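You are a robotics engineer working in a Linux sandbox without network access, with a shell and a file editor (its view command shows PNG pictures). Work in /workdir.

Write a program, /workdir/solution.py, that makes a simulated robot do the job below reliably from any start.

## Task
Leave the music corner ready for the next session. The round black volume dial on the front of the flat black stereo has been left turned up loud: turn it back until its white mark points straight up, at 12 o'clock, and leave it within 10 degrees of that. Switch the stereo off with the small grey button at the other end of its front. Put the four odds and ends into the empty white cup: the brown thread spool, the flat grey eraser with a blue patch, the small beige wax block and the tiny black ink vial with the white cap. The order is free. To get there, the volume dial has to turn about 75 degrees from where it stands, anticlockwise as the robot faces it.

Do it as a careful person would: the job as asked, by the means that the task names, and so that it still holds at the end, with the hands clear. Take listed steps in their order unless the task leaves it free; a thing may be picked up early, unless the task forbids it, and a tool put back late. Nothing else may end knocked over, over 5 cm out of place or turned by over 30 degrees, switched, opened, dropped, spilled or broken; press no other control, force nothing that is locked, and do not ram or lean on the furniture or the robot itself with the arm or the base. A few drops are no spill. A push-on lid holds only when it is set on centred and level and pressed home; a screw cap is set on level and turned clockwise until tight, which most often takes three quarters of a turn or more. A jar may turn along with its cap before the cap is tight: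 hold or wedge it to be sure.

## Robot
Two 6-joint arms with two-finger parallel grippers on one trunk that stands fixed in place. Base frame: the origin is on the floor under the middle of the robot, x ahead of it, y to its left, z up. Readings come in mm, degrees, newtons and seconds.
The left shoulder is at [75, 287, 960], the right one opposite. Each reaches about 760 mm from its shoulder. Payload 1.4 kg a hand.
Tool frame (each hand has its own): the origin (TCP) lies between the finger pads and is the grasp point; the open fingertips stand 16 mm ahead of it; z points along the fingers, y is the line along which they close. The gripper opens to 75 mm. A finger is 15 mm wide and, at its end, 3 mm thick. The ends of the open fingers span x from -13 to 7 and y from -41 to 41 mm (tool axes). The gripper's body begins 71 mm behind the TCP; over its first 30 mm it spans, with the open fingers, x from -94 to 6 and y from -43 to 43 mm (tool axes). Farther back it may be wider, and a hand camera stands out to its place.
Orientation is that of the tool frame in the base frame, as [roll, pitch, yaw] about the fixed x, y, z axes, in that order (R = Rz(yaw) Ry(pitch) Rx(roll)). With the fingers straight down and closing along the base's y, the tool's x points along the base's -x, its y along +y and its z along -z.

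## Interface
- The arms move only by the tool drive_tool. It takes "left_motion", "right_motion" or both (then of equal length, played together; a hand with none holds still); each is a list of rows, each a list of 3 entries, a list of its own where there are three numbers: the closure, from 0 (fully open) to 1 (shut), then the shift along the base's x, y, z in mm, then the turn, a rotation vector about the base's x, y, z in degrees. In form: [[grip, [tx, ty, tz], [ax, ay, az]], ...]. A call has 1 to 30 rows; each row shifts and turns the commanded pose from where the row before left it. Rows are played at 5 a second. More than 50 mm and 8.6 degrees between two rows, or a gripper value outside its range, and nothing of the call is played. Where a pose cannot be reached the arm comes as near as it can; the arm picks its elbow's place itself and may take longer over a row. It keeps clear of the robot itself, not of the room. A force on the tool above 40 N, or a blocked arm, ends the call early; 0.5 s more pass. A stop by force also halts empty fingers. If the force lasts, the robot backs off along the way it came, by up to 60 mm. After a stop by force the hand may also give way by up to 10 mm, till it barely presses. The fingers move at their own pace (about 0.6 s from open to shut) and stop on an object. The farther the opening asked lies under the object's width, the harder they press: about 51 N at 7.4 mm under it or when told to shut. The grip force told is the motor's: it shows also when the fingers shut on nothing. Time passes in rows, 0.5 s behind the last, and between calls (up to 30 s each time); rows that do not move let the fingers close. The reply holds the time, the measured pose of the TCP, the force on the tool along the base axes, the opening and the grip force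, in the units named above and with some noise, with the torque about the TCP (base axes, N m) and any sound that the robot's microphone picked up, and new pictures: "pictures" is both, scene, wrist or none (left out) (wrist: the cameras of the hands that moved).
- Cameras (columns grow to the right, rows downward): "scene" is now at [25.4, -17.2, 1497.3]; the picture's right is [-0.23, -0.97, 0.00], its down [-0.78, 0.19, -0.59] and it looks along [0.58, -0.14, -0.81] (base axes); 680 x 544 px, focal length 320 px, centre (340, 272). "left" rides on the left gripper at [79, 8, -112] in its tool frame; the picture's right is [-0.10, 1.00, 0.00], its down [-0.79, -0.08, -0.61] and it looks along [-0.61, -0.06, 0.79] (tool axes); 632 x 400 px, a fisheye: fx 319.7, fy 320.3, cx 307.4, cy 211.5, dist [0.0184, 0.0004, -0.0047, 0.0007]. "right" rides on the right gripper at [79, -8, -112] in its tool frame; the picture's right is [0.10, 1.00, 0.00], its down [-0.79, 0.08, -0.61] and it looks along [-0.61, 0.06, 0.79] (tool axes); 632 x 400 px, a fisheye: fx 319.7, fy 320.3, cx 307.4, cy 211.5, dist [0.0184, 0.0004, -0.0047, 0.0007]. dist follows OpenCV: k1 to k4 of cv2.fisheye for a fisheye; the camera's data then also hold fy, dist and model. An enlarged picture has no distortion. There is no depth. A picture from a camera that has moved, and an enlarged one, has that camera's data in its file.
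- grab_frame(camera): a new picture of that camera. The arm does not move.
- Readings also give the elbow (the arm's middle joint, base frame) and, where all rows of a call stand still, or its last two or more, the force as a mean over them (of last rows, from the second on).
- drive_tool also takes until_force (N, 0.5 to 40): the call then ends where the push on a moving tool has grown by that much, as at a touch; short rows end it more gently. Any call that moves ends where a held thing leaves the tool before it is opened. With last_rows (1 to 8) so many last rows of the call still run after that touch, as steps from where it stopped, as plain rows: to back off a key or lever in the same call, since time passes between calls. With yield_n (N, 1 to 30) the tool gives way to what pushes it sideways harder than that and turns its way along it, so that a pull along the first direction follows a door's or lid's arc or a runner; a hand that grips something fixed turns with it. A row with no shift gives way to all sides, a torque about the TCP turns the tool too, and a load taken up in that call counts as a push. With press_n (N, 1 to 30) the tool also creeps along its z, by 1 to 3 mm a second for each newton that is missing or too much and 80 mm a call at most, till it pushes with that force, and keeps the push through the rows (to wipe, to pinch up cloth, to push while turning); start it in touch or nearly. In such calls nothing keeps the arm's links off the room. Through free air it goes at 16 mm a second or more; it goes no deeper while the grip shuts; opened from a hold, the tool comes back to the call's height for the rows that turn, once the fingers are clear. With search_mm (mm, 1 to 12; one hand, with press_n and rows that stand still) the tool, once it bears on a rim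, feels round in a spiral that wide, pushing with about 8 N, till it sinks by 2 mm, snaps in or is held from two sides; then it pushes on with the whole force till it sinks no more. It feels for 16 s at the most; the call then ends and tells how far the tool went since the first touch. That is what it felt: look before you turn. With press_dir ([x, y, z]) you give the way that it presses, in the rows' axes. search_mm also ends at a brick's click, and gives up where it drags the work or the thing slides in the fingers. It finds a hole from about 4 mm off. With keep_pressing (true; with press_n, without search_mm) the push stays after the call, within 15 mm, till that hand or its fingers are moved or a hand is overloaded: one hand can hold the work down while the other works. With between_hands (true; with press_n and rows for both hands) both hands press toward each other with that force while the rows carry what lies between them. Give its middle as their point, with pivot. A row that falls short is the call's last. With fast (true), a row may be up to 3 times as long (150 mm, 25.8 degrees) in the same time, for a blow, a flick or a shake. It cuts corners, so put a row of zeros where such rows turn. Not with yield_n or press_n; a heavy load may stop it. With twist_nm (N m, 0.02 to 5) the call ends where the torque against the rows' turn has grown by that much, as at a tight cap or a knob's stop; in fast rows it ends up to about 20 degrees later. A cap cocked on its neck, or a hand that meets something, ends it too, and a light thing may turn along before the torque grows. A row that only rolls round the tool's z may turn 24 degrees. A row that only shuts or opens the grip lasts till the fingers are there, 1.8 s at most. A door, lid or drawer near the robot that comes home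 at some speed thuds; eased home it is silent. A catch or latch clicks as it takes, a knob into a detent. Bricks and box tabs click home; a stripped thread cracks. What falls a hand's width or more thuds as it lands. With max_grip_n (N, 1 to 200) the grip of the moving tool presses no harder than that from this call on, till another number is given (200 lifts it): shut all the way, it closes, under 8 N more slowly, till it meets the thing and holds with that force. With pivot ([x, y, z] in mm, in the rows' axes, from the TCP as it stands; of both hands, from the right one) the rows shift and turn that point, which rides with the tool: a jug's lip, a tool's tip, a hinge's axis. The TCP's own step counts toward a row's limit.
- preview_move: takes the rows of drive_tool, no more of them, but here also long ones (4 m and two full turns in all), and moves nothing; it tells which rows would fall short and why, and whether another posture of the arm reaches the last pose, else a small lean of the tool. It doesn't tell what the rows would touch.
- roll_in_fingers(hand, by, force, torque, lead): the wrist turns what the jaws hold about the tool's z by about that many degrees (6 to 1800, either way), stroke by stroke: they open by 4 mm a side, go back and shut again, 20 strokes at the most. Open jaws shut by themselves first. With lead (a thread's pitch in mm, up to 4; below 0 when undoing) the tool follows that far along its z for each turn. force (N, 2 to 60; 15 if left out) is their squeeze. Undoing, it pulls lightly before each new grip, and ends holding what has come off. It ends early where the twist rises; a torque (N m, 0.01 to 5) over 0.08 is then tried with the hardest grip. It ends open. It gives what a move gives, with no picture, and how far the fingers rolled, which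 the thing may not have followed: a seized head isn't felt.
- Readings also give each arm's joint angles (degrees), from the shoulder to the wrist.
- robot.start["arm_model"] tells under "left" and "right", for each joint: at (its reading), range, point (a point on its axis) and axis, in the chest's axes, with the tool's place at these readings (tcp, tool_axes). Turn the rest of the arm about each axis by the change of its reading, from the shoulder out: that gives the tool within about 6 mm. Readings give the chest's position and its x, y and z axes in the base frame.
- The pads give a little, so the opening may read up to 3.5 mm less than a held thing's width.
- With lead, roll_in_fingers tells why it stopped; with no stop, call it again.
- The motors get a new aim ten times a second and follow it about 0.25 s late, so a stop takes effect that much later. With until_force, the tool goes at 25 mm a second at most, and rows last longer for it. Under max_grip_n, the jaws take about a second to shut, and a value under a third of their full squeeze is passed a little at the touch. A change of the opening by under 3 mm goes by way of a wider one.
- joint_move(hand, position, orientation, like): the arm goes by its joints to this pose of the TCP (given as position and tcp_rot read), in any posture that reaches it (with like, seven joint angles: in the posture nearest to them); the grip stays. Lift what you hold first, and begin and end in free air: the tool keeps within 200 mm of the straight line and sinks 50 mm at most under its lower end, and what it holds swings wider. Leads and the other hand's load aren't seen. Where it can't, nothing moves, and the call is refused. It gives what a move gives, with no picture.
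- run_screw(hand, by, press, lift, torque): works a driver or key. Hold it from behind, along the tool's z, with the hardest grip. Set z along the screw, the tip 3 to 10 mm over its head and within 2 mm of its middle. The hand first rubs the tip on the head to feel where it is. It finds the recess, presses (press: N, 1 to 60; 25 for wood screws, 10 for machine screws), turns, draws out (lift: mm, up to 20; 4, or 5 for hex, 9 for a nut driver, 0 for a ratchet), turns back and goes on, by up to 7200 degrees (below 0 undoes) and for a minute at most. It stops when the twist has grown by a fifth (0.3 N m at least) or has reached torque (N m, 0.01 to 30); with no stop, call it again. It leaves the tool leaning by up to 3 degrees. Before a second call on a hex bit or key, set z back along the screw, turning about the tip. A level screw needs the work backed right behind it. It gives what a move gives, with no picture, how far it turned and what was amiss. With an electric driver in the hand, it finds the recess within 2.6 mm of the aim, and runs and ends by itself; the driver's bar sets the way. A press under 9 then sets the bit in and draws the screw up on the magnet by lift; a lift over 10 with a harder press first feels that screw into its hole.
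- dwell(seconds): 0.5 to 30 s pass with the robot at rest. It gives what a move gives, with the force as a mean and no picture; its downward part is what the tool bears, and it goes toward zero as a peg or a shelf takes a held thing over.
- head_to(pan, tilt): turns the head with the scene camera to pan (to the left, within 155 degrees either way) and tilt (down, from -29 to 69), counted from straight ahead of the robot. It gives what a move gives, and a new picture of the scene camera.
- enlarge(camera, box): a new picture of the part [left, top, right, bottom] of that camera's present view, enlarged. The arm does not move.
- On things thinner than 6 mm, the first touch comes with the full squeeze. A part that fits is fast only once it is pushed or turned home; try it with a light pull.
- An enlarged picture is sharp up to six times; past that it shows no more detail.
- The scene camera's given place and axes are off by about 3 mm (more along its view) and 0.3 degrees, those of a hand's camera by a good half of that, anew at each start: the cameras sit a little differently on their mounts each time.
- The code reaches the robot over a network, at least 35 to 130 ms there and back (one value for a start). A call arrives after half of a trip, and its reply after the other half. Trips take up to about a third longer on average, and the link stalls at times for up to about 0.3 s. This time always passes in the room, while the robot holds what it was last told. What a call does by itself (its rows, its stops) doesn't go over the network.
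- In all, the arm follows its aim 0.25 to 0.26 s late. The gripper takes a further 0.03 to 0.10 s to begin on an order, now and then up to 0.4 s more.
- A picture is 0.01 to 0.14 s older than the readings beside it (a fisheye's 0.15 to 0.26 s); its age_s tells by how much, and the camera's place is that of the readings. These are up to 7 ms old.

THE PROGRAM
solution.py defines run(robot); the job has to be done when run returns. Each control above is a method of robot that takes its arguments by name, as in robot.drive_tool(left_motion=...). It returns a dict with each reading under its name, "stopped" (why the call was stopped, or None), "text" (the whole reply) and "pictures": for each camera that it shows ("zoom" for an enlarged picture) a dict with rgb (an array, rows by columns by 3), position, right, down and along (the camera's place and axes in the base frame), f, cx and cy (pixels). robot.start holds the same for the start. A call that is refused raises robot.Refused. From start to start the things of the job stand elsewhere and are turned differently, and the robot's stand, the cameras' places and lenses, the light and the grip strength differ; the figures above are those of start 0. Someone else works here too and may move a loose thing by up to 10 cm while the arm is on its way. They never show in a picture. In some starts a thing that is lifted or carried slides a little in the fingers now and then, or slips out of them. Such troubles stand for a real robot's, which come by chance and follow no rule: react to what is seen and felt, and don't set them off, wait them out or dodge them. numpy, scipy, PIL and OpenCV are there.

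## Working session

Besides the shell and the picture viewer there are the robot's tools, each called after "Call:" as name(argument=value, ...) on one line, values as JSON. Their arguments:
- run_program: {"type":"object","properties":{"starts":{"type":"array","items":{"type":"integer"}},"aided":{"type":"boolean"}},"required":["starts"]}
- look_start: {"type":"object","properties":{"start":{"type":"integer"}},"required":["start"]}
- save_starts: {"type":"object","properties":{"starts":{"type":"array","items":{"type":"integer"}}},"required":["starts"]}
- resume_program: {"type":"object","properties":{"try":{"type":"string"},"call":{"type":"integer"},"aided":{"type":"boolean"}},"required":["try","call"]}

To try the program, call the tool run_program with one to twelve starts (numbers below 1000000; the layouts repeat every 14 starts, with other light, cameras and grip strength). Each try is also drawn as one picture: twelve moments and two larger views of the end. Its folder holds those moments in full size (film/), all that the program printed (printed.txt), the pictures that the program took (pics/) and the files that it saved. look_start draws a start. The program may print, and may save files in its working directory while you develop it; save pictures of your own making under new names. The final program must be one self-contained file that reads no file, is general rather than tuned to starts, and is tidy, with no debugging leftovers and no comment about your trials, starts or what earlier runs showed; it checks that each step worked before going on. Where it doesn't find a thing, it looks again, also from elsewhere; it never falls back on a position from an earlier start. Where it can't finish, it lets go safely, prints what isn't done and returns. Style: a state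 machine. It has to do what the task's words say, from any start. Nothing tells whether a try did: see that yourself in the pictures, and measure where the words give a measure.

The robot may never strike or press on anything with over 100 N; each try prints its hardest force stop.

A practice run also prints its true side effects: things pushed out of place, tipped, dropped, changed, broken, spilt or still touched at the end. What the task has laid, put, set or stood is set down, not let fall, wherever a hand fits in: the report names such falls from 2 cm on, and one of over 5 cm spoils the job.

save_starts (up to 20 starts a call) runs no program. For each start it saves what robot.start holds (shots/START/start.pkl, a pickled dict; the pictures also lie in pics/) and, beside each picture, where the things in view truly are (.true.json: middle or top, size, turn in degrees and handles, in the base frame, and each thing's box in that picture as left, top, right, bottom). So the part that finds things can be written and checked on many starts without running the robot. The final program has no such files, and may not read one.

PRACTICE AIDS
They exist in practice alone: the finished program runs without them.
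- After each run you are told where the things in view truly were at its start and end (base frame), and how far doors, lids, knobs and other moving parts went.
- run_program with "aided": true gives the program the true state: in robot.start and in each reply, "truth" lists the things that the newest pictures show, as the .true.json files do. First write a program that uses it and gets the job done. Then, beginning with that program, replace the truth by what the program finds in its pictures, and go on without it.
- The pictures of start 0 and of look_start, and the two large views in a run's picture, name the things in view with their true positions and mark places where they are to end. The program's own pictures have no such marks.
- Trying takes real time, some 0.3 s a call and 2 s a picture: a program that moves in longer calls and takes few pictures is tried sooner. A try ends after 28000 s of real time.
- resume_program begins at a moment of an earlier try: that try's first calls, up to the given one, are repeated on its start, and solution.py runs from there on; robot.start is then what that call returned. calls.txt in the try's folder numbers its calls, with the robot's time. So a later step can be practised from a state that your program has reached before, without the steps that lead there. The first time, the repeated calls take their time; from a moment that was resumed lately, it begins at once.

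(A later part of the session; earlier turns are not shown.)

```bash
cd /workdir; cat parts/p1_base.py parts/p2_vision.py
```

```text
import itertools
from collections import Counter
from dataclasses import dataclass
from functools import partial

import cv2
import numpy as np
from scipy.spatial.transform import Rotation

# Lengths are in mm, angles in degrees, all in the base frame unless said otherwise.
X, Y, Z = np.eye(3)
DESK = 760.0
WORK_AREA = (300.0, 900.0, -520.0, 320.0)  # x and y limits of the part of the desk that is searched

CUP_R, CUP_INNER_R, CUP_H, CUP_FLOOR = 42.0, 38.5, 72.0, 4.0
STEREO_W, STEREO_D, STEREO_H = 400.0, 260.0, 72.0
# Places on the stereo: depth behind its front, to the left of its middle, above the desk.
DIAL_NECK, DIAL_R = 10.0, 16.0  # from the middle of the dial's head to the stereo's front; its radius
MARK_AHEAD = 6.5  # of the dial's middle
DIAL_AT = np.array([-DIAL_NECK, -171.0, 26.0])
BUTTON_AT = np.array([-3.0, 174.0, 26.0])
CASE_AT = np.array([STEREO_D / 2, 0.0, STEREO_H / 2])


def turn(vector):
    """Rotation matrices of rotation vectors."""
    return Rotation.from_rotvec(vector, degrees=True).as_matrix()


def spin(axis, angles):
    return turn(np.multiply.outer(np.asarray(angles, float), axis))


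def rotvec(matrix):
    return Rotation.from_matrix(matrix).as_rotvec(degrees=True)


def norm(v):
    return np.linalg.norm(v, axis=-1)


def unit(v):
    return v / norm(v)[..., None]


def dot(a, b):
    return (a * b).sum(-1)


def heading(v):
    return np.degrees(np.arctan2(v[..., 1], v[..., 0]))


def grid(*values):
    return np.array(list(itertools.product(*values)), float)


def rings(*sections):
    """Points of a round body, from its (radius, height) sections."""
    angles = np.arange(24) * np.pi / 12
    return np.array([(r * np.cos(a), r * np.sin(a), z) for r, z in sections for a in angles])


def block(size, bevel):
    """Points of a block with bevelled edges."""
    half = np.array(size) / 2
    return np.vstack([grid((-1, 1), (-1, 1), (-1, 1)) * (half - bevel * (1 - axis)) for axis in np.eye(3)])


# ---------------------------------------------------------------- the things

@dataclass
class Kind:
    size: tuple   # along its own x, y and z
    parts: tuple  # (colour, points about its middle) of each convex part
    rests: tuple  # (its own direction that points up, turns about the vertical worth trying)
    round: bool = False


HALF_TURN, FULL_TURN = range(0, 180, 15), range(0, 360, 20)
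KINDS = {
    "cup": Kind((84, 84, 72), (("white", rings((39, -36), (CUP_R, -30), (CUP_R, 36))),), ((Z, (0,)),), True),
    "wax": Kind((22, 22, 47), (("beige", block((22, 22, 47), 2.0)),),
                ((Z, range(0, 90, 15)), (X, HALF_TURN))),
    "spool": Kind((26, 26, 36), (("brown", rings((12.5, -18), (12.5, 18))),),
                  ((Z, (0,)), (X, HALF_TURN)), True),
    "vial": Kind((22, 22, 37), (("black", rings((10.5, -18.5), (10.5, 1), (8, 6))),
                                ("cap", rings((8.7, 6), (8.7, 18.5)))),
                 ((Z, (0,)), (X, FULL_TURN), (-Z, (0,))), True),
    "eraser": Kind((22, 45, 12), (("lilac", block((22, 45, 12), 1.0)),),
                   ((Z, HALF_TURN), (X, HALF_TURN), (Y, HALF_TURN))),
    "stereo": Kind((0, STEREO_W, STEREO_H), (("panel", block((0, STEREO_W, STEREO_H), 0)),),
                   ((Z, range(-45, 46, 5)),)),
    "case": Kind((STEREO_D, STEREO_W, STEREO_H), (("", block((STEREO_D, STEREO_W, STEREO_H), 0)),), ()),
    "dial": Kind((10, 32, 32), (("", rings((6, -6), (12, -4), (DIAL_R, 0), (12, 4), (6, 6))[:, ::-1]),), ()),
    "button": Kind((6, 22, 15), (("", block((6, 22, 15), 1.5)),), ()),
}


@dataclass
class Thing:
    name: str
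    pos: np.ndarray
    rot: np.ndarray
    score: float = 0.0

    @property
    def kind(self):
        return KINDS[self.name]

    @property
    def points(self):
        return self.pos + np.vstack([points for _, points in self.kind.parts]) @ self.rot.T

    @property
    def upright(self):
        return abs(self.rot[2, 2]) > 0.7

    def moved(self, shift=0.0, by=0.0):
        return Thing(self.name, self.pos + shift, spin(Z, by) @ self.rot, self.score)

    def distance(self, points):
        """From points to the thing's surface; below 0 inside it."""
        local, half = np.abs((points - self.pos) @ self.rot), np.array(self.kind.size) / 2
        out = np.stack([norm(local[..., :2]), local[..., 2]], -1) - half[1:] if self.kind.round else local - half
        return norm(np.maximum(out, 0)) + np.minimum(out.max(-1), 0)

    def place(self, offset):
        """A place given on the thing, its height counted from the desk."""
        return np.array([*self.pos[:2], DESK]) + self.rot @ offset


def resting(name, up, yaw):
    """The thing at rest on the desk with its own direction `up` pointing up, at x = y = 0."""
    lay = Rotation.align_vectors([Z], [up])[0].as_matrix()
    return Thing(name, Z * (DESK + abs(up @ KINDS[name].size) / 2), spin(Z, yaw) @ lay)


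# ---------------------------------------------------------------- seeing

# Ranges of log red, log red/green and log blue/green, each counted from the desk's own colour.
COLOURS = {
    "desk": [((-0.5, 0.36), (-0.26, 0.70), (-0.07, 0.10))],
    "white": [((0.0, 3.0), (-0.60, -0.12), (-0.06, 0.24))],
    "cap": [((0.45, 3.0), (-0.60, -0.18), (-0.14, 0.09))],
    "beige": [((-0.15, 1.9), (-0.62, -0.21), (-0.36, -0.035))],
    "brown": [((-0.7, 1.3), (-0.24, 0.13), (-0.40, -0.055)),  # in the light
              ((-1.1, 0.5), (-0.10, 0.55), (-0.70, -0.17))],  # in the shade
    "lilac": [((-0.35, 1.9), (-0.62, -0.20), (0.125, 1.0))],
    "black": [((-2.3, 0.3), (-0.70, -0.08), (-0.14, 0.20))],
    "panel": [((-3.0, -0.85), (-0.80, 0.05), (-0.12, 2.0))],
}
COLOUR_EDGE = (0.20, 0.08, 0.05)


class View:
    """A picture with its camera."""

    def __init__(self, picture):
        self.rgb = picture["rgb"].astype(np.float32)
        self.pos = np.array(picture["position"], float)
        self.rot = np.array([picture["right"], picture["down"], picture["along"]], float).T
        self.focal = np.array([picture["f"], picture.get("fy", picture["f"])], float)
        self.centre = np.array([picture["cx"], picture["cy"]], float) - 0.5
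        self.dist = picture["dist"] if picture.get("model") == "fisheye" else None
        self.clear = np.ones(self.rgb.shape[:2], np.float32)  # 0 where the hand is in the way
        self._tones, self._colours = None, {}

    def _fisheye(self, angle):
        return 1 + sum(k * angle ** (2 * i + 2) for i, k in enumerate(self.dist))

    def project(self, points):
        local = (np.asarray(points, float) - self.pos) @ self.rot
        if self.dist is None:
            scale = 1 / np.maximum(local[..., 2], 1.0)
        else:
            off = norm(local[..., :2]) + 1e-9
            angle = np.minimum(np.arctan2(off, local[..., 2]), 1.6)
            scale = angle * self._fisheye(angle) / off
        return self.centre + self.focal * local[..., :2] * scale[..., None]

    def rays(self, pixels):
        xy = (np.asarray(pixels, float) - self.centre) / self.focal
        if self.dist is None:
            return unit(np.concatenate([xy, np.ones_like(xy[..., :1])], -1)) @ self.rot.T
        bent = norm(xy)[..., None] + 1e-9
        angle = bent
        for _ in range(5):
            angle = bent / self._fisheye(angle)
        return np.concatenate([np.sin(angle) * xy / bent, np.cos(angle)], -1) @ self.rot.T

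    def hit(self, pixels, point, normal=Z):
        """Where the pixels' rays meet a plane."""
        rays = self.rays(pixels)
        return self.pos + rays * (((point - self.pos) @ normal) / (rays @ normal))[..., None]

    def sample(self, image, points):
        """An image's values at a 2-D array of places in the room; 0 outside the picture."""
        return cv2.remap(image, self.project(points).astype(np.float32), None, cv2.INTER_LINEAR)

    def outline(self, points, origin=(0, 0), shape=None):
        """Mask of a convex body's outline in a window of the picture."""
        mask = np.zeros(shape or self.clear.shape, np.uint8)
        pixels = np.clip(self.project(points) - origin, -3000, 3000)
        cv2.fillConvexPoly(mask, cv2.convexHull(np.round(pixels * 16).astype(np.int32)), 1, shift=4)
        return mask.astype(np.float32)

    @property
    def tones(self):
        """Log brightness and hues, counted from the desk's, which takes out exposure and colour cast."""
        if self._tones is None:
            r, g, b = np.log(cv2.GaussianBlur(self.rgb, (0, 0), 0.8) + 6).transpose(2, 0, 1)
            tones = np.dstack([r, r - g, b - g])
            x0, x1, y0, y1 = WORK_AREA
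            places = grid(np.arange(x0, x1, 5), np.arange(y0, y1, 5), [DESK])[None]
            seen = self.sample(tones, places)[self.sample(self.clear, places) > 0.99]
            wood = seen[(seen[:, 1] > 0.2) & (seen[:, 1] < 0.75) & (np.abs(seen[:, 2] + 0.05) < 0.14)]
            self._tones = tones - np.median(wood if len(wood) > 20 else tones.reshape(-1, 3), 0)
        return self._tones

    def colour(self, name):
        """How well each pixel has that colour, from 0 to 1."""
        if name not in self._colours:
            inside = [np.minimum(self.tones - low, high - self.tones) / np.float32(COLOUR_EDGE)
                      for low, high in np.array(COLOURS[name], np.float32).mT]
            self._colours[name] = np.clip(np.min(inside, -1).max(0) + 0.5, 0, 1)
            if name != "desk":
                self._colours[name] *= 1 - self.colour("desk")
        return self._colours[name]


def climb(score, start, steps, rounds=4):
    """Pattern search for the values with the highest score; a step of 0 holds a value."""
    best, steps = np.array(start, float), np.diag(np.array(steps, float))
    top = score(best)
    for _ in range(rounds):
        for _ in range(8):
            before = top
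            for step in (s * sign for s in steps if s.any() for sign in (1, -1)):
                value = score(best + step)
                if value > top:
                    best, top = best + step, value
            if top == before:
                break
        steps /= 2
    return best, top


def visible(view, hiders):
    """Mask of the pixels that neither the hand nor one of these things covers."""
    known = view.clear.copy()
    for hider in hiders:
        known *= 1 - cv2.dilate(view.outline(hider.points), np.ones((5, 5), np.uint8))
    return known


def in_sight(view, thing, known):
    """The share of the thing's outline that lies in the picture and is not covered."""
    whole = cv2.contourArea(cv2.convexHull(view.project(thing.points).astype(np.float32)))
    return float((view.outline(thing.points) * known).sum() / (whole + 1e-6))


def overlap(view, thing, known, margin=0.22):
    """How well the thing's outline and colours match the picture, from 0 to 1."""
    pixels = view.project(thing.points)
    pad = margin * np.ptp(pixels, axis=0).min() + 2
    x0, y0 = np.maximum(pixels.min(0) - pad, 0).astype(int)
    x1, y1 = np.minimum(pixels.max(0) + pad, known.shape[::-1]).astype(int)
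    if min(x1 - x0, y1 - y0) < 4:
        return 0.0
    window = np.s_[y0:y1, x0:x1]
    known = known[window]
    if thing.name == "cup":
        known = known * (1 - view.outline(thing.pos + rings((CUP_R - 8, CUP_H / 2)), (x0, y0), known.shape))
    parts = sorted(((colour, thing.pos + points @ thing.rot.T) for colour, points in thing.kind.parts),
                   key=lambda part: norm(part[1].mean(0) - view.pos))
    covered, scores = np.zeros_like(known), []
    for colour, points in parts:
        mask = view.outline(points, (x0, y0), known.shape) * (1 - covered)
        covered += mask
        shown = view.colour(colour)[window] * known
        both, mine = (shown * mask).sum(), (mask * known).sum()
        stray = (shown * (1 - mask)).sum() * (0.25 if colour == "black" else 1.0)
        scores.append(both / (mine + stray + 1e-6))
    whole = cv2.contourArea(cv2.convexHull(pixels.astype(np.float32)))
    share = (covered * known).sum() / (whole + 1e-6)
    return float(np.prod(scores) ** (1 / len(scores)) * min(1.0, share / 0.35) * min(1.0, 0.8 + 0.3 * share))


def fit(view, thing, known, step=4.0):
    """The thing shifted and turned on the desk to where it matches the picture best."""
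    turns = 0 if thing.kind.round and thing.upright else 2.0 if thing.name == "stereo" else 10.0
    best, top = climb(lambda v: overlap(view, thing.moved(np.array([v[0], v[1], 0]), v[2]), known),
                      (0, 0, 0), (step, step, turns), rounds=5)
    found = thing.moved(np.array([best[0], best[1], 0]), best[2])
    found.score = top
    return found


def plausible(view, thing):
    """Tells the cup from white paper, by its light and shade, and the eraser from things that are blue all over."""
    inside = view.outline(thing.points) > 0.5
    if thing.name == "cup":
        inside &= cv2.erode(view.colour("white"), np.ones((5, 5), np.uint8)) > 0.5
        return inside.any() and np.ptp(np.percentile(view.tones[inside, 0], (15, 85))) > 0.15
    return thing.name != "eraser" or np.median(view.tones[inside, 2]) < 0.42


def find(view, name, desk, hiders, least):
    """The best match for a thing anywhere on the desk, however it rests; None if there is none."""
    kind, known = KINDS[name], visible(view, hiders)
    colour, part = kind.parts[-1]
    mask = (view.colour(colour) * known > 0.5).astype(np.uint8)
    mask = cv2.morphologyEx(mask, cv2.MORPH_CLOSE, np.ones((3, 3), np.uint8))
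    mask = cv2.morphologyEx(mask, cv2.MORPH_OPEN, np.ones((5, 5), np.uint8))
    _, _, stats, centres = cv2.connectedComponentsWithStats(mask)
    poses = [[resting(name, up, yaw) for yaw in yaws] for up, yaws in kind.rests]

    def put(pose, pixel):
        middle = pose.pos + pose.rot @ part.mean(0)
        return pose.moved(view.hit(pixel, middle) - middle)

    best = None
    for area, centre in zip(stats[1:, cv2.CC_STAT_AREA], centres[1:]):
        guess = put(poses[0][len(poses[0]) // 2], centre)
        if view.rays(centre)[2] > -0.15 or not desk.holds(guess.pos):
            continue
        if not 0.2 < area / (view.outline(guess.pos + part @ guess.rot.T).sum() + 1) < 3:
            continue
        for rank, rest in enumerate(poses):
            tries = sorted((put(pose, centre) for pose in rest), key=lambda t: -overlap(view, t, known))
            for thing in tries[:2]:
                if overlap(view, thing, known) > 0.4 * least:
                    thing = fit(view, thing, known, 8.0 if name in ("cup", "stereo") else 4.0)
                    thing.score -= 0.04 * rank
                    if (best is None or thing.score > best.score) and plausible(view, thing):
                        best = thing
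    return best if best is not None and best.score > least else None


def shows_in_cup(view, cup, name):
    """Whether a patch of the thing's colour shows through the cup's mouth."""
    mouth = view.outline(cup.pos + rings((CUP_INNER_R - 5, CUP_H / 2))) * view.clear
    colour = view.colour(KINDS[name].parts[0][0]) * (view.tones[..., 0] < (-0.5 if name == "vial" else 9))
    patch = cv2.morphologyEx(colour * mouth, cv2.MORPH_OPEN, np.ones((3, 3), np.uint8))
    return bool(patch.sum() > 0.03 * mouth.sum() > 0)


def find_control(view, guess, reach=18.0):
    """The dial or the button near a guess, found by its outline against the stereo's dark front."""
    scale = view.focal[0] / norm(guess.pos - view.pos)
    mask = cv2.GaussianBlur(view.outline(guess.points), (0, 0), 0.7)
    edge = mask - cv2.GaussianBlur(mask, (0, 0), 1.5 * scale)
    middle, size, reach = view.project(guess.pos), int(46 * scale), int(reach * scale)
    red = cv2.getRectSubPix(view.tones[..., 0].copy(), (size + 2 * reach,) * 2, tuple(middle))
    light = np.clip(red - np.percentile(red, 15), 0.2, 1.0).astype(np.float32)
    match = cv2.matchTemplate(light, cv2.getRectSubPix(edge, (size, size), tuple(middle)), cv2.TM_CCORR)
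    match = cv2.resize(match, None, fx=5, fy=5, interpolation=cv2.INTER_CUBIC) / (0.8 * edge[edge > 0].sum())
    _, score, _, peak = cv2.minMaxLoc(match)
    return Thing(guess.name, view.hit(middle + (np.array(peak) - 2) / 5 - reach, guess.pos), guess.rot, score)


def mark_angle(view, dial):
    """The angle of the dial's white mark, clockwise from 12 o'clock; None if it doesn't show."""
    steps = np.arange(-15, 15.1, 0.25)
    face = grid(steps, steps).reshape(len(steps), len(steps), 2)  # up and to the right
    places = dial.pos + face @ np.array([Z, -dial.rot[:, 1]]) - MARK_AHEAD * dial.rot[:, 0]
    light = view.sample(view.rgb[..., 1].copy(), places)
    light = (light - cv2.morphologyEx(light, cv2.MORPH_OPEN, np.ones((21, 21), np.uint8))) * (norm(face) < 15)
    level = np.percentile(light, 99)
    count, labels = cv2.connectedComponents((light > 0.4 * level).astype(np.uint8))
    if count < 2 or level < 12:
        return None
    mark = labels == np.bincount(labels.ravel())[1:].argmax() + 1
    weights = np.minimum(light[mark], 0.7 * level) - 0.35 * level
    middle = np.average(face[mark], 0, weights)
    if mark.sum() < 150 or not 4 < norm(middle) < 13:
        return None
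    along = np.linalg.eigh(np.cov(face[mark].T, aweights=weights))[1][:, 1]
    along *= np.sign(along @ middle)
    return float(heading(unit(middle) + along))


def displays_lit(view, stereo):
    """Whether the strip of displays along the top of the stereo's front shines."""
    strip = grid([0], np.arange(-190, 100), np.arange(48, 68))
    light = view.sample(view.rgb.max(-1), (stereo.place(np.zeros(3)) + strip @ stereo.rot.T)[None])
    return bool((light > 200).mean() > 0.03)
```

```bash
cd /workdir; cat parts/p4_arm.py parts/p5_plan.py
```

```text
# ---------------------------------------------------------------- the arms

MIRROR = {"right": 1, "left": -1}
SHOULDER = {side: np.array([60.0, -300.0 * sign, 960.0]) for side, sign in MIRROR.items()}
LINKS = np.array([(20, 0, 0), (0, 0, 264), (-60, 0, 245), (0, 0, 73.9), (0, 0, 0), (44, 0, 166.4)])
JOINT_LOW, JOINT_HIGH = np.array([(-148, -88, 2, -88, 2, -118), (173, 118, 175, 88, 178, 118)])
CAMERA_AT = np.array([86.0, 0.0, -121.0])  # the middle of its housing, in the tool frame
FULL_OPENING, TIP = 75.0, 16.0  # the fingertips stand TIP ahead of the TCP
MOST_LEAD = np.array([10.0, 10.0, 20.0])  # of the command over the tool, when it puts a miss right
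STICKING = 6.0  # the joints may hold this much longer when a move begins
TRAVEL_Z = DESK + CUP_H + 25  # the hand and its load travel above this


def facing(azimuth, tilt, roll=0.0, bank=0.0):
    """Tool axes: the fingers lean by tilt from straight down toward the azimuth, and bank to the left."""
    return spin(Z, azimuth) @ spin(X, bank) @ spin(Y, 180 - np.asarray(tilt)) @ spin(Z, roll)


def joints(side, pos, rot):
    """Joint angles for tool poses, and how far these lie within reach (degrees or mm, whichever is less)."""
    wrist = pos - rot @ LINKS[5] - SHOULDER[side]
    out = unit(wrist * (1, 1, 0))
    across, along = np.cross(Z, out), rot[..., 2]
    link = unit(along - across * dot(along, across)[..., None])
    span = wrist - LINKS[3, 2] * link - LINKS[0, 0] * out
    upper, fore = norm(LINKS[1:3])
    bend = np.arccos(np.clip((dot(span, span) - upper ** 2 - fore ** 2) / (2 * upper * fore), -1, 1))
    lift = np.degrees(np.arctan2(dot(span, out), span[..., 2])
                      - np.arctan2(fore * np.sin(bend), upper + fore * np.cos(bend)))
    elbow = np.degrees(bend + np.arctan2(-LINKS[2, 0], LINKS[2, 2]))
    pitch = np.degrees(np.arctan2(dot(link, out), link[..., 2])) % 360 - lift - elbow
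    swing = np.degrees(np.arcsin(np.clip(dot(along, across), -1, 1)))
    hinge = np.cross(across, link)
    roll = np.degrees(np.arctan2(dot(rot[..., 0], np.cross(along, hinge)), dot(rot[..., 0], hinge)))
    sign = MIRROR[side]
    angles = np.stack([sign * heading(out), lift, elbow, pitch, 90 - sign * swing, sign * roll], -1)
    margin = np.minimum(angles - JOINT_LOW, JOINT_HIGH - angles).min(-1)
    return angles, np.minimum(margin, upper + fore - norm(span))


def tool_pose(side, angles):
    sign = MIRROR[side]
    pos, rot = SHOULDER[side], np.eye(3)
    for axis, angle, link in zip((sign * Z, Y, Y, Y, sign * X, sign * Z), angles - (0, 0, 0, 0, 90, 0), LINKS):
        rot = rot @ spin(axis, angle)
        pos = pos + rot @ link
    return pos, rot


def finger_points(opening, sign, levels=(16, 10, 3, -5, -13, -21, -30, -40, -50, -60, -73)):
    """Points on one finger, a wedge that grows toward the hand; in the tool frame."""
    points = []
    for z in levels:
        back = np.interp(-z, (-16, 0, 20, 40, 50, 60, 71), (-11, -14, -30, -48, -61, -86, -94))
        points.append(grid(np.linspace(back, 6, int(6 - back) // 14 + 2),
                           sign * (opening / 2 + np.array([0, 3 + 0.31 * (TIP - z)])), [z]))
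    return np.vstack(points)


def body_points(half_width=46):
    return grid(np.linspace(-94, 6, 7), np.linspace(-half_width, half_width, 7), (-72, -85, -100))


def hand_points(side, opening):
    """Points on the fingers, the gripper's body, its motor and its camera; in the tool frame."""
    motor = rings((29, -115), (29, -140), (36, -170), (36, -200))[::2] - 44 * X
    camera = block((30, 32, 30), 6) + CAMERA_AT - 8 * MIRROR[side] * Y
    stalk = grid(np.arange(0, 70, 14), [0], [-118])
    return np.vstack([finger_points(opening, 1), finger_points(opening, -1), body_points(), motor, camera, stalk])


def carried(points, pos, rot):
    """Points of the tool frame in the base frame, for one pose or many."""
    return pos[..., None, :] + points @ np.swapaxes(rot, -1, -2)


def lifted(pos, rot, hanging=TIP):
    """The place straight above at which the fingers, with what hangs below them, and the camera can travel."""
    camera = (rot @ CAMERA_AT)[..., 2] - 20
    height = np.maximum(TRAVEL_Z + np.maximum(hanging, -camera), pos[..., 2])
    return pos * (1, 1, 0) + height[..., None] * Z


class Arm:
    """One arm. Poses are true ones: the readings put right by what the hand's camera last showed."""

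    def __init__(self, robot, side):
        self.robot, self.side = robot, side
        self.bend, self.offset, self.closure = np.eye(3), np.zeros(3), 0.0
        self.load = None  # what the fingers hold, in the tool frame
        self._note(robot.start)
        self.aim = self.read

    def _note(self, reply):
        self.reply = reply
        self.read = (np.array(reply[self.side + "_position"], float),
                     Rotation.from_euler("xyz", reply[self.side + "_tcp_rot"], degrees=True).as_matrix())
        self.opening = reply[self.side + "_opening"]

    @property
    def pos(self):
        return self.read[0] + self.offset

    @property
    def rot(self):
        return self.read[1] @ self.bend

    def as_read(self, pos, rot):
        return pos - self.offset, rot @ self.bend.T

    def reach(self, pos, rot):
        return joints(self.side, *self.as_read(pos, rot))[1]

    def _drive(self, aims, pace=40.0, rest=0, **options):
        """Leads the command through these poses. False if the move was stopped."""
        rows = []
        for pos, rot in aims:
            shift, by = pos - self.aim[0], rotvec(rot @ self.aim[1].T)
            count = int(max(norm(shift) / pace, norm(by) / 7)) + 1
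            rows += [[self.closure, (shift / count).tolist(), (by / count).tolist()]] * count
            self.aim = pos, rot
        rows += [[self.closure, [0, 0, 0], [0, 0, 0]]] * rest
        for first in range(0, len(rows), 30):
            self._note(self.robot.drive_tool(**{self.side + "_motion": rows[first:first + 30]}, **options))
            if self.reply["stopped"] or "out of reach" in self.reply["text"]:
                self.aim = self.read
                return False
        return True

    def go(self, pos, rot, pace=25.0, **options):
        """Along a straight line."""
        return self._drive([self.as_read(pos, rot)], pace, **options)

    def nudge(self, shift, pace=10.0, **options):
        return self._drive([(self.aim[0] + shift, self.aim[1])], pace, **options)

    def travel(self, pos, rot):
        """Through free air, with all joints turning evenly."""
        goal = self.as_read(pos, rot)
        start, end = joints(self.side, *self.aim)[0], joints(self.side, *goal)[0]
        count = int(np.abs(end - start).max() / 6) + 1
        way = [tool_pose(self.side, start + (end - start) * step / count) for step in range(1, count)]
        return self._drive(way + [goal])

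    def _correct(self, miss):
        """A step toward making good a miss that never leads the command far from the tool, as it may be touching."""
        lead = self.aim[0] - self.read[0]
        return np.clip(np.clip(0.75 * miss, -6, 6), np.minimum(-MOST_LEAD - lead, 0), np.maximum(MOST_LEAD - lead, 0))

    def settle(self, pos, within, tries=6):
        """Works against the joints' friction till the TCP is this near, along x, y and z."""
        for _ in range(tries):
            if (np.abs(pos - self.pos) < within).all() or not self.nudge(self._correct(pos - self.pos)):
                break

    def advance(self, pos, way, step, slack):
        """Along `way` to pos, in steps that put the drift right.

        Ends early at a click, or at a touch: where the tool stays behind while its command goes on by `slack`."""
        behind = -STICKING
        for _ in range(24):
            miss = pos - self.pos
            if miss @ way < 1.2 or behind > slack:
                break
            ahead = np.clip(miss @ way, 2.5, step)
            moved = self.nudge(ahead * way + self._correct(miss - (miss @ way) * way))
            if not moved or "click" in self.reply["text"]:
                break
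            gained = (miss - (pos - self.pos)) @ way
            behind = 0.0 if gained > 0.6 * ahead else behind + ahead - gained

    def rise(self, hanging=TIP):
        """Straight up to travelling height."""
        top = lifted(self.pos, self.rot, hanging)
        return self._drive([(place - self.offset, self.aim[1]) for place in (self.pos + 15 * Z, top + 15 * Z)], 12.0)

    def swing(self, centre, by):
        """Turns the tool about a point, by a rotation vector."""
        arm = self.pos - centre
        return self._drive([(self.aim[0] + turn(by * part) @ arm - arm, turn(by * part) @ self.aim[1])
                            for part in np.arange(1, 5) / 4])

    def open_to(self, opening, **options):
        self.closure = float(np.clip(1 - opening / FULL_OPENING, 0, 1))
        return self._drive([self.aim], rest=1, **options)

    def look(self, desk, things):
        """The hand camera's view, and whether the desk's grain told where the hand truly is."""
        self._note(self.robot.dwell(seconds=0.5))
        view = View(self.robot.grab_frame(camera=self.side)["pictures"][self.side])
        parts = [finger_points(self.opening, 1), finger_points(self.opening, -1), body_points(60)]
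        for part in parts + ([self.load.points] if self.load else []):
            view.clear *= 1 - cv2.dilate(view.outline(carried(part, *self.read)), np.ones((9, 9), np.uint8))
        error = desk.locate(view, self.read[0], things)
        if error is not None:
            self.bend, self.offset = self.read[1].T @ error[0] @ self.read[1], error[1]
        else:
            by = self.rot @ self.read[1].T
            view.pos, view.rot = self.pos + by @ (view.pos - self.read[0]), by @ view.rot
        return view, error is not None

# ---------------------------------------------------------------- choosing poses

RIGHT_LIMIT = -470.0           # the rack stands beyond this y
PAD = np.array([-2.0, 0.0, 6.0])  # the middle of the hold, in the tool frame
HANGING = 45.0                 # a load reaches at most this far below the TCP
STROKE = 18.0                  # the dial is turned by this much at a time
RUN_UP = 28.0                  # the last part of the way to the dial
# Each thing's spot in the cup: how far from its middle, and which way as seen from the right shoulder.
SPOTS = {"wax": (18, 180), "spool": (19, 58), "vial": (20, -58), "eraser": (7, 0)}


@dataclass
class Pose:
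    pos: np.ndarray
    rot: np.ndarray
    opening: float
    gap: float = 0.0    # to the nearest obstacle
    width: float = 0.0  # of what the fingers are to shut on


def clearance(points, pos, rot, obstacles):
    """For each pose, the least distance from these points of the tool to the desk, the rack or an obstacle.

    The fingertips may come down to the desk."""
    floor, gaps = np.where(points[:, 2] > -15, -np.inf, DESK), []
    for first in range(0, len(pos), 200):
        cloud = carried(points, pos[first:first + 200], rot[first:first + 200])
        each = [cloud[..., 2] - floor, cloud[..., 1] - RIGHT_LIMIT] + [thing.distance(cloud) for thing in obstacles]
        gaps.append(np.min(each, (0, 2)))
    return np.concatenate(gaps or [[]])


def vantage(arm, pose, hanging=TIP):
    """A place at travelling height from which the hand's camera sees where the pose is."""
    above = lifted(pose.pos, pose.rot, hanging)
    back = above - 0.45 * (above - pose.pos)[2] * unit(pose.rot[:, 2] * (1, 1, 0))
    return back if arm.reach(back, pose.rot) > 2 else above


def plan_pick(arm, thing, obstacles):
    """A grasp from above that closes on two opposite sides; None if there is none."""
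    ways = grid(range(-84, 85, 6), range(12, 65, 4), [0], range(-12, 13, 6))
    rot = spin(Z, heading(thing.pos - SHOULDER[arm.side])) @ facing(*ways.T)
    size, closing = np.array(thing.kind.size), np.abs(rot[..., 1] @ thing.rot).clip(0, 1)
    if thing.kind.round:
        sides = [(size[0], np.degrees(np.arcsin(closing[:, 2])), 15)]
    else:  # a long thing turns square between the fingers even from far askew
        level = np.flatnonzero(abs(thing.rot[2]) < 0.7)
        sides = [(size[k], np.degrees(np.arccos(closing[:, k])), 46 if size[level].max() > 1.5 * size[k] else 30)
                 for k in level]
    if thing.name == "vial":
        hold = thing.pos - (0 if thing.rot[2, 2] > 0.7 else 8) * thing.rot[:, 2]
    else:
        hold = thing.pos + max(0.0, thing.pos[2] - DESK - 9) * Z
    best, least = None, np.inf
    for (width, askew, limit), extra in itertools.product(sides, (16, 28, 40)):
        if width + extra > FULL_OPENING:
            continue
        points, pos = hand_points(arm.side, width + extra), hold - rot @ PAD
        pos[:, 2] += np.maximum(DESK + 2 - carried(points[points[:, 2] > 0], pos, rot)[..., 2].min(1), 0)
        reach = np.minimum(arm.reach(pos - 8 * Z, rot), arm.reach(lifted(pos, rot, HANGING), rot))
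        spare = extra - (0 if thing.kind.round else 0.3 * askew + 0.005 * askew ** 2)
        chosen = np.flatnonzero((reach > 4) & (askew < limit) & (spare > 12))
        gap = clearance(points, pos[chosen], rot[chosen], obstacles)
        awkward = (0.2 * askew + 0.3 * abs(ways[:, 3]) + 0.12 * abs(ways[:, 1] - 30) + 0.02 * abs(ways[:, 0])
                   - 0.5 * np.minimum(reach, 14) + 0.4 * width - 0.25 * np.minimum(spare, 26) + 0.05 * extra)
        cost = np.where(gap > 2, awkward[chosen] - 1.5 * np.minimum(gap, 14), np.inf)
        if len(cost) and cost.min() < least:
            k = cost.argmin()
            best, least = Pose(pos[chosen[k]], rot[chosen[k]], width + extra, gap[k], width), cost[k]
    return best


def held(thing, pos, rot, width):
    """The thing in the frame of a tool that has shut on it to that width: centred and square between the fingers."""
    local = rot.T @ thing.rot
    if thing.kind.round:
        across = unit(Y - local[:, 2] * local[1, 2])
    else:
        k = (np.abs(local[1]) - np.abs(np.array(thing.kind.size) - width) / 20).argmax()
        across = local[:, k] * np.sign(local[1, k])
    square = Rotation.align_vectors([Y], [across])[0].as_matrix()
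    return Thing(thing.name, rot.T @ (thing.pos - pos) * (1, 0, 1), square @ local)


def plan_place(arm, width, cup, taken, obstacles):
    """Where to let go in the cup: low, near the load's own spot, and beside what is there or else on top of it."""
    ways = grid(range(-60, 61, 12), range(14, 55, 4), [0], range(-12, 13, 12))
    rot = spin(Z, heading(cup.pos - SHOULDER[arm.side])) @ facing(*ways.T)
    foot = (rot @ arm.load.pos) * (1, 1, 0) + (arm.load.points @ rot.mT)[..., 2].min(1)[:, None] * Z
    middle = cup.pos * (1, 1, 0) + (DESK + CUP_FLOOR) * Z
    keep = np.minimum(arm.reach(middle - foot, rot), arm.reach(lifted(middle - foot, rot, HANGING), rot)) > 0
    ways, rot, foot = ways[keep], rot[keep], foot[keep]
    opening = width + 7
    fingers = np.vstack([finger_points(opening, sign, np.arange(TIP, -56, -4))[1::2] for sign in (1, -1)])
    hand, body = carried(fingers, -foot, rot), carried(arm.load.points, -foot, rot)
    lean = np.degrees(np.arccos(np.abs((rot @ arm.load.rot)[:, 2]).max(1).clip(0, 1)))
    awkward = 0.25 * lean + 0.03 * abs(ways[:, 0]) + 0.1 * abs(ways[:, 3])
    radius, bearing = SPOTS[arm.load.name]
    own = spin(Z, heading(cup.pos - SHOULDER["right"]) + bearing) @ (radius * X)
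    options = []
    for spot in own + grid(np.arange(-15, 16, 3), np.arange(-15, 16, 3), [0]):
        outside = norm((hand + spot)[..., :2]) > CUP_INNER_R - 3
        above = np.where(outside, CUP_H - CUP_FLOOR - hand[..., 2], 0).max(1)
        wall = CUP_INNER_R - norm((body + spot)[..., :2]).max(1)
        room = np.full(len(rot), 8.0)
        for other, radius, height in taken:
            beside = np.minimum(norm((body + spot - other)[..., :2]).min(1), norm(spot - other) - 10) - radius
            over = norm((hand + spot - other)[..., :2]) < radius + 1
            above = np.maximum(above, np.where(over, height - hand[..., 2], 0).max(1))
            above = np.maximum(above, np.where(beside < 0, height, 0))
            room = np.minimum(room, beside)
        cost = awkward + 0.2 * above + 0.6 * np.maximum(above - 15, 0) - 2 * np.minimum(wall, 6)
        cost += 1.2 * norm(spot - own) - 2 * np.minimum(room, 5)
        options += [(cost[k], k, spot + above[k] * Z) for k in np.argsort(cost)[:12] if wall[k] > 3]
    points = hand_points(arm.side, opening)
    for _, k, spot in sorted(options, key=lambda option: option[0]):
        pos = middle + spot - foot[k]
        gap = clearance(points[points[:, 2] < -65], pos[None], rot[k][None], [cup, *obstacles])[0]
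        if gap > 8 and min(arm.reach(pos - 8 * Z, rot[k]), arm.reach(lifted(pos, rot[k], HANGING), rot[k])) > 4:
            return Pose(pos, rot[k], opening, gap, width)
    return None


def plan_shift(arm, cup, shift, obstacles):
    """A hold on the cup's wall, just under its rim, by which it can be shifted; None if there is none."""
    azimuth, tilt, side = grid(range(-60, 61, 10), range(16, 49, 4), (-1, 1)).T
    rot = spin(Z, heading(cup.pos - SHOULDER[arm.side])) @ facing(azimuth, tilt)
    pos = cup.pos + (CUP_H / 2 - 4) * Z + (CUP_R - 2) * side[:, None] * rot[..., 1] - rot @ PAD
    opening = 24.0
    points = hand_points(arm.side, opening)
    gap = np.minimum(*[clearance(points, pos + end, rot, obstacles) for end in (0, shift)])
    reach = np.min([arm.reach(place, rot) for end in (0, shift)
                    for place in (pos + end - 8 * Z, lifted(pos + end, rot))], 0)
    k = (-np.minimum(gap, 16) - np.minimum(reach, 14) + 0.1 * abs(tilt - 24) + 0.04 * abs(azimuth)).argmin()
    return Pose(pos[k], rot[k], opening, gap[k], CUP_R - CUP_INNER_R) if min(gap[k], reach[k]) > 4 else None


def way_in(rot, dial):
    """The direction in which the fingers come to the dial: steeply, so that they pass on either side of it."""
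    return unit(rot[..., 2] - 0.4 * dial.rot[:, 0])


def plan_pinch(arm, dial, obstacles):
    """A square hold on the dial's rim, at the middle of a stroke; None if there is none."""
    axis, opening = dial.rot[:, 0], 2 * DIAL_R + 13
    roll, tilt, askew = grid(range(-48, 49, 6), range(42, 57, 2), range(-9, 10, 3)).T
    rot = dial.rot @ spin(X, roll) @ facing(askew, tilt)
    points = hand_points(arm.side, opening)
    tips, rest = grid((-4, 6), (-opening / 2 - 3, opening / 2 + 3), [TIP]), points[points[:, 2] < -15]
    offset = -rot @ (-1, 0, 12)
    offset += (DIAL_NECK - 2.5 - (carried(tips, offset, rot) @ axis).max(1))[:, None] * axis
    poses = [(dial.pos + (offset - back * way_in(rot, dial)) @ end.T, end @ rot)
             for end in spin(axis, (-STROKE / 2, STROKE / 2)) for back in (0, RUN_UP)]
    reach = np.min([arm.reach(*pose) for pose in poses] + [arm.reach(lifted(*poses[1]), poses[1][1])], 0)
    chosen = np.flatnonzero(reach > 4)
    loose = [thing for thing in obstacles if thing.name != "case"]
    gap = np.min([clearance(rest, pos[chosen], axes[chosen], loose) for pos, axes in poses], 0)
    awkward = 0.7 * abs(askew) + 0.04 * abs(roll) + 0.2 * abs(tilt - 48) - 0.3 * np.minimum(reach, 12)
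    if not len(chosen) or gap.max() < 3:
        return None
    k = (awkward[chosen] - 1.5 * np.minimum(gap, 14)).argmin()
    return Pose(dial.pos + offset[chosen[k]], rot[chosen[k]], opening, gap[k], 2 * DIAL_R)


def plan_press(arm, button, obstacles):
    """The shut fingertips on the button, the hand on its side with its camera toward the desk."""
    ways = grid(range(-20, 21, 5), range(55, 76, 3), [-90 * MIRROR[arm.side]])
    rot = button.rot @ facing(*ways.T)
    pos = button.pos - 3 * button.rot[:, 0] - rot @ (1, 0, TIP)
    points = hand_points(arm.side, 0)
    gap = clearance(points[points[:, 2] < -15], pos, rot, obstacles)
    reach = np.minimum(arm.reach(pos + 12 * button.rot[:, 0], rot), arm.reach(lifted(pos, rot), rot))
    k = (-np.minimum(gap, 16) - np.minimum(reach, 14) + 0.1 * abs(ways[:, 0]) - 0.2 * ways[:, 1]).argmin()
    return Pose(pos[k], rot[k], 0.0, gap[k]) if min(gap[k], reach[k]) > 3 else None
```

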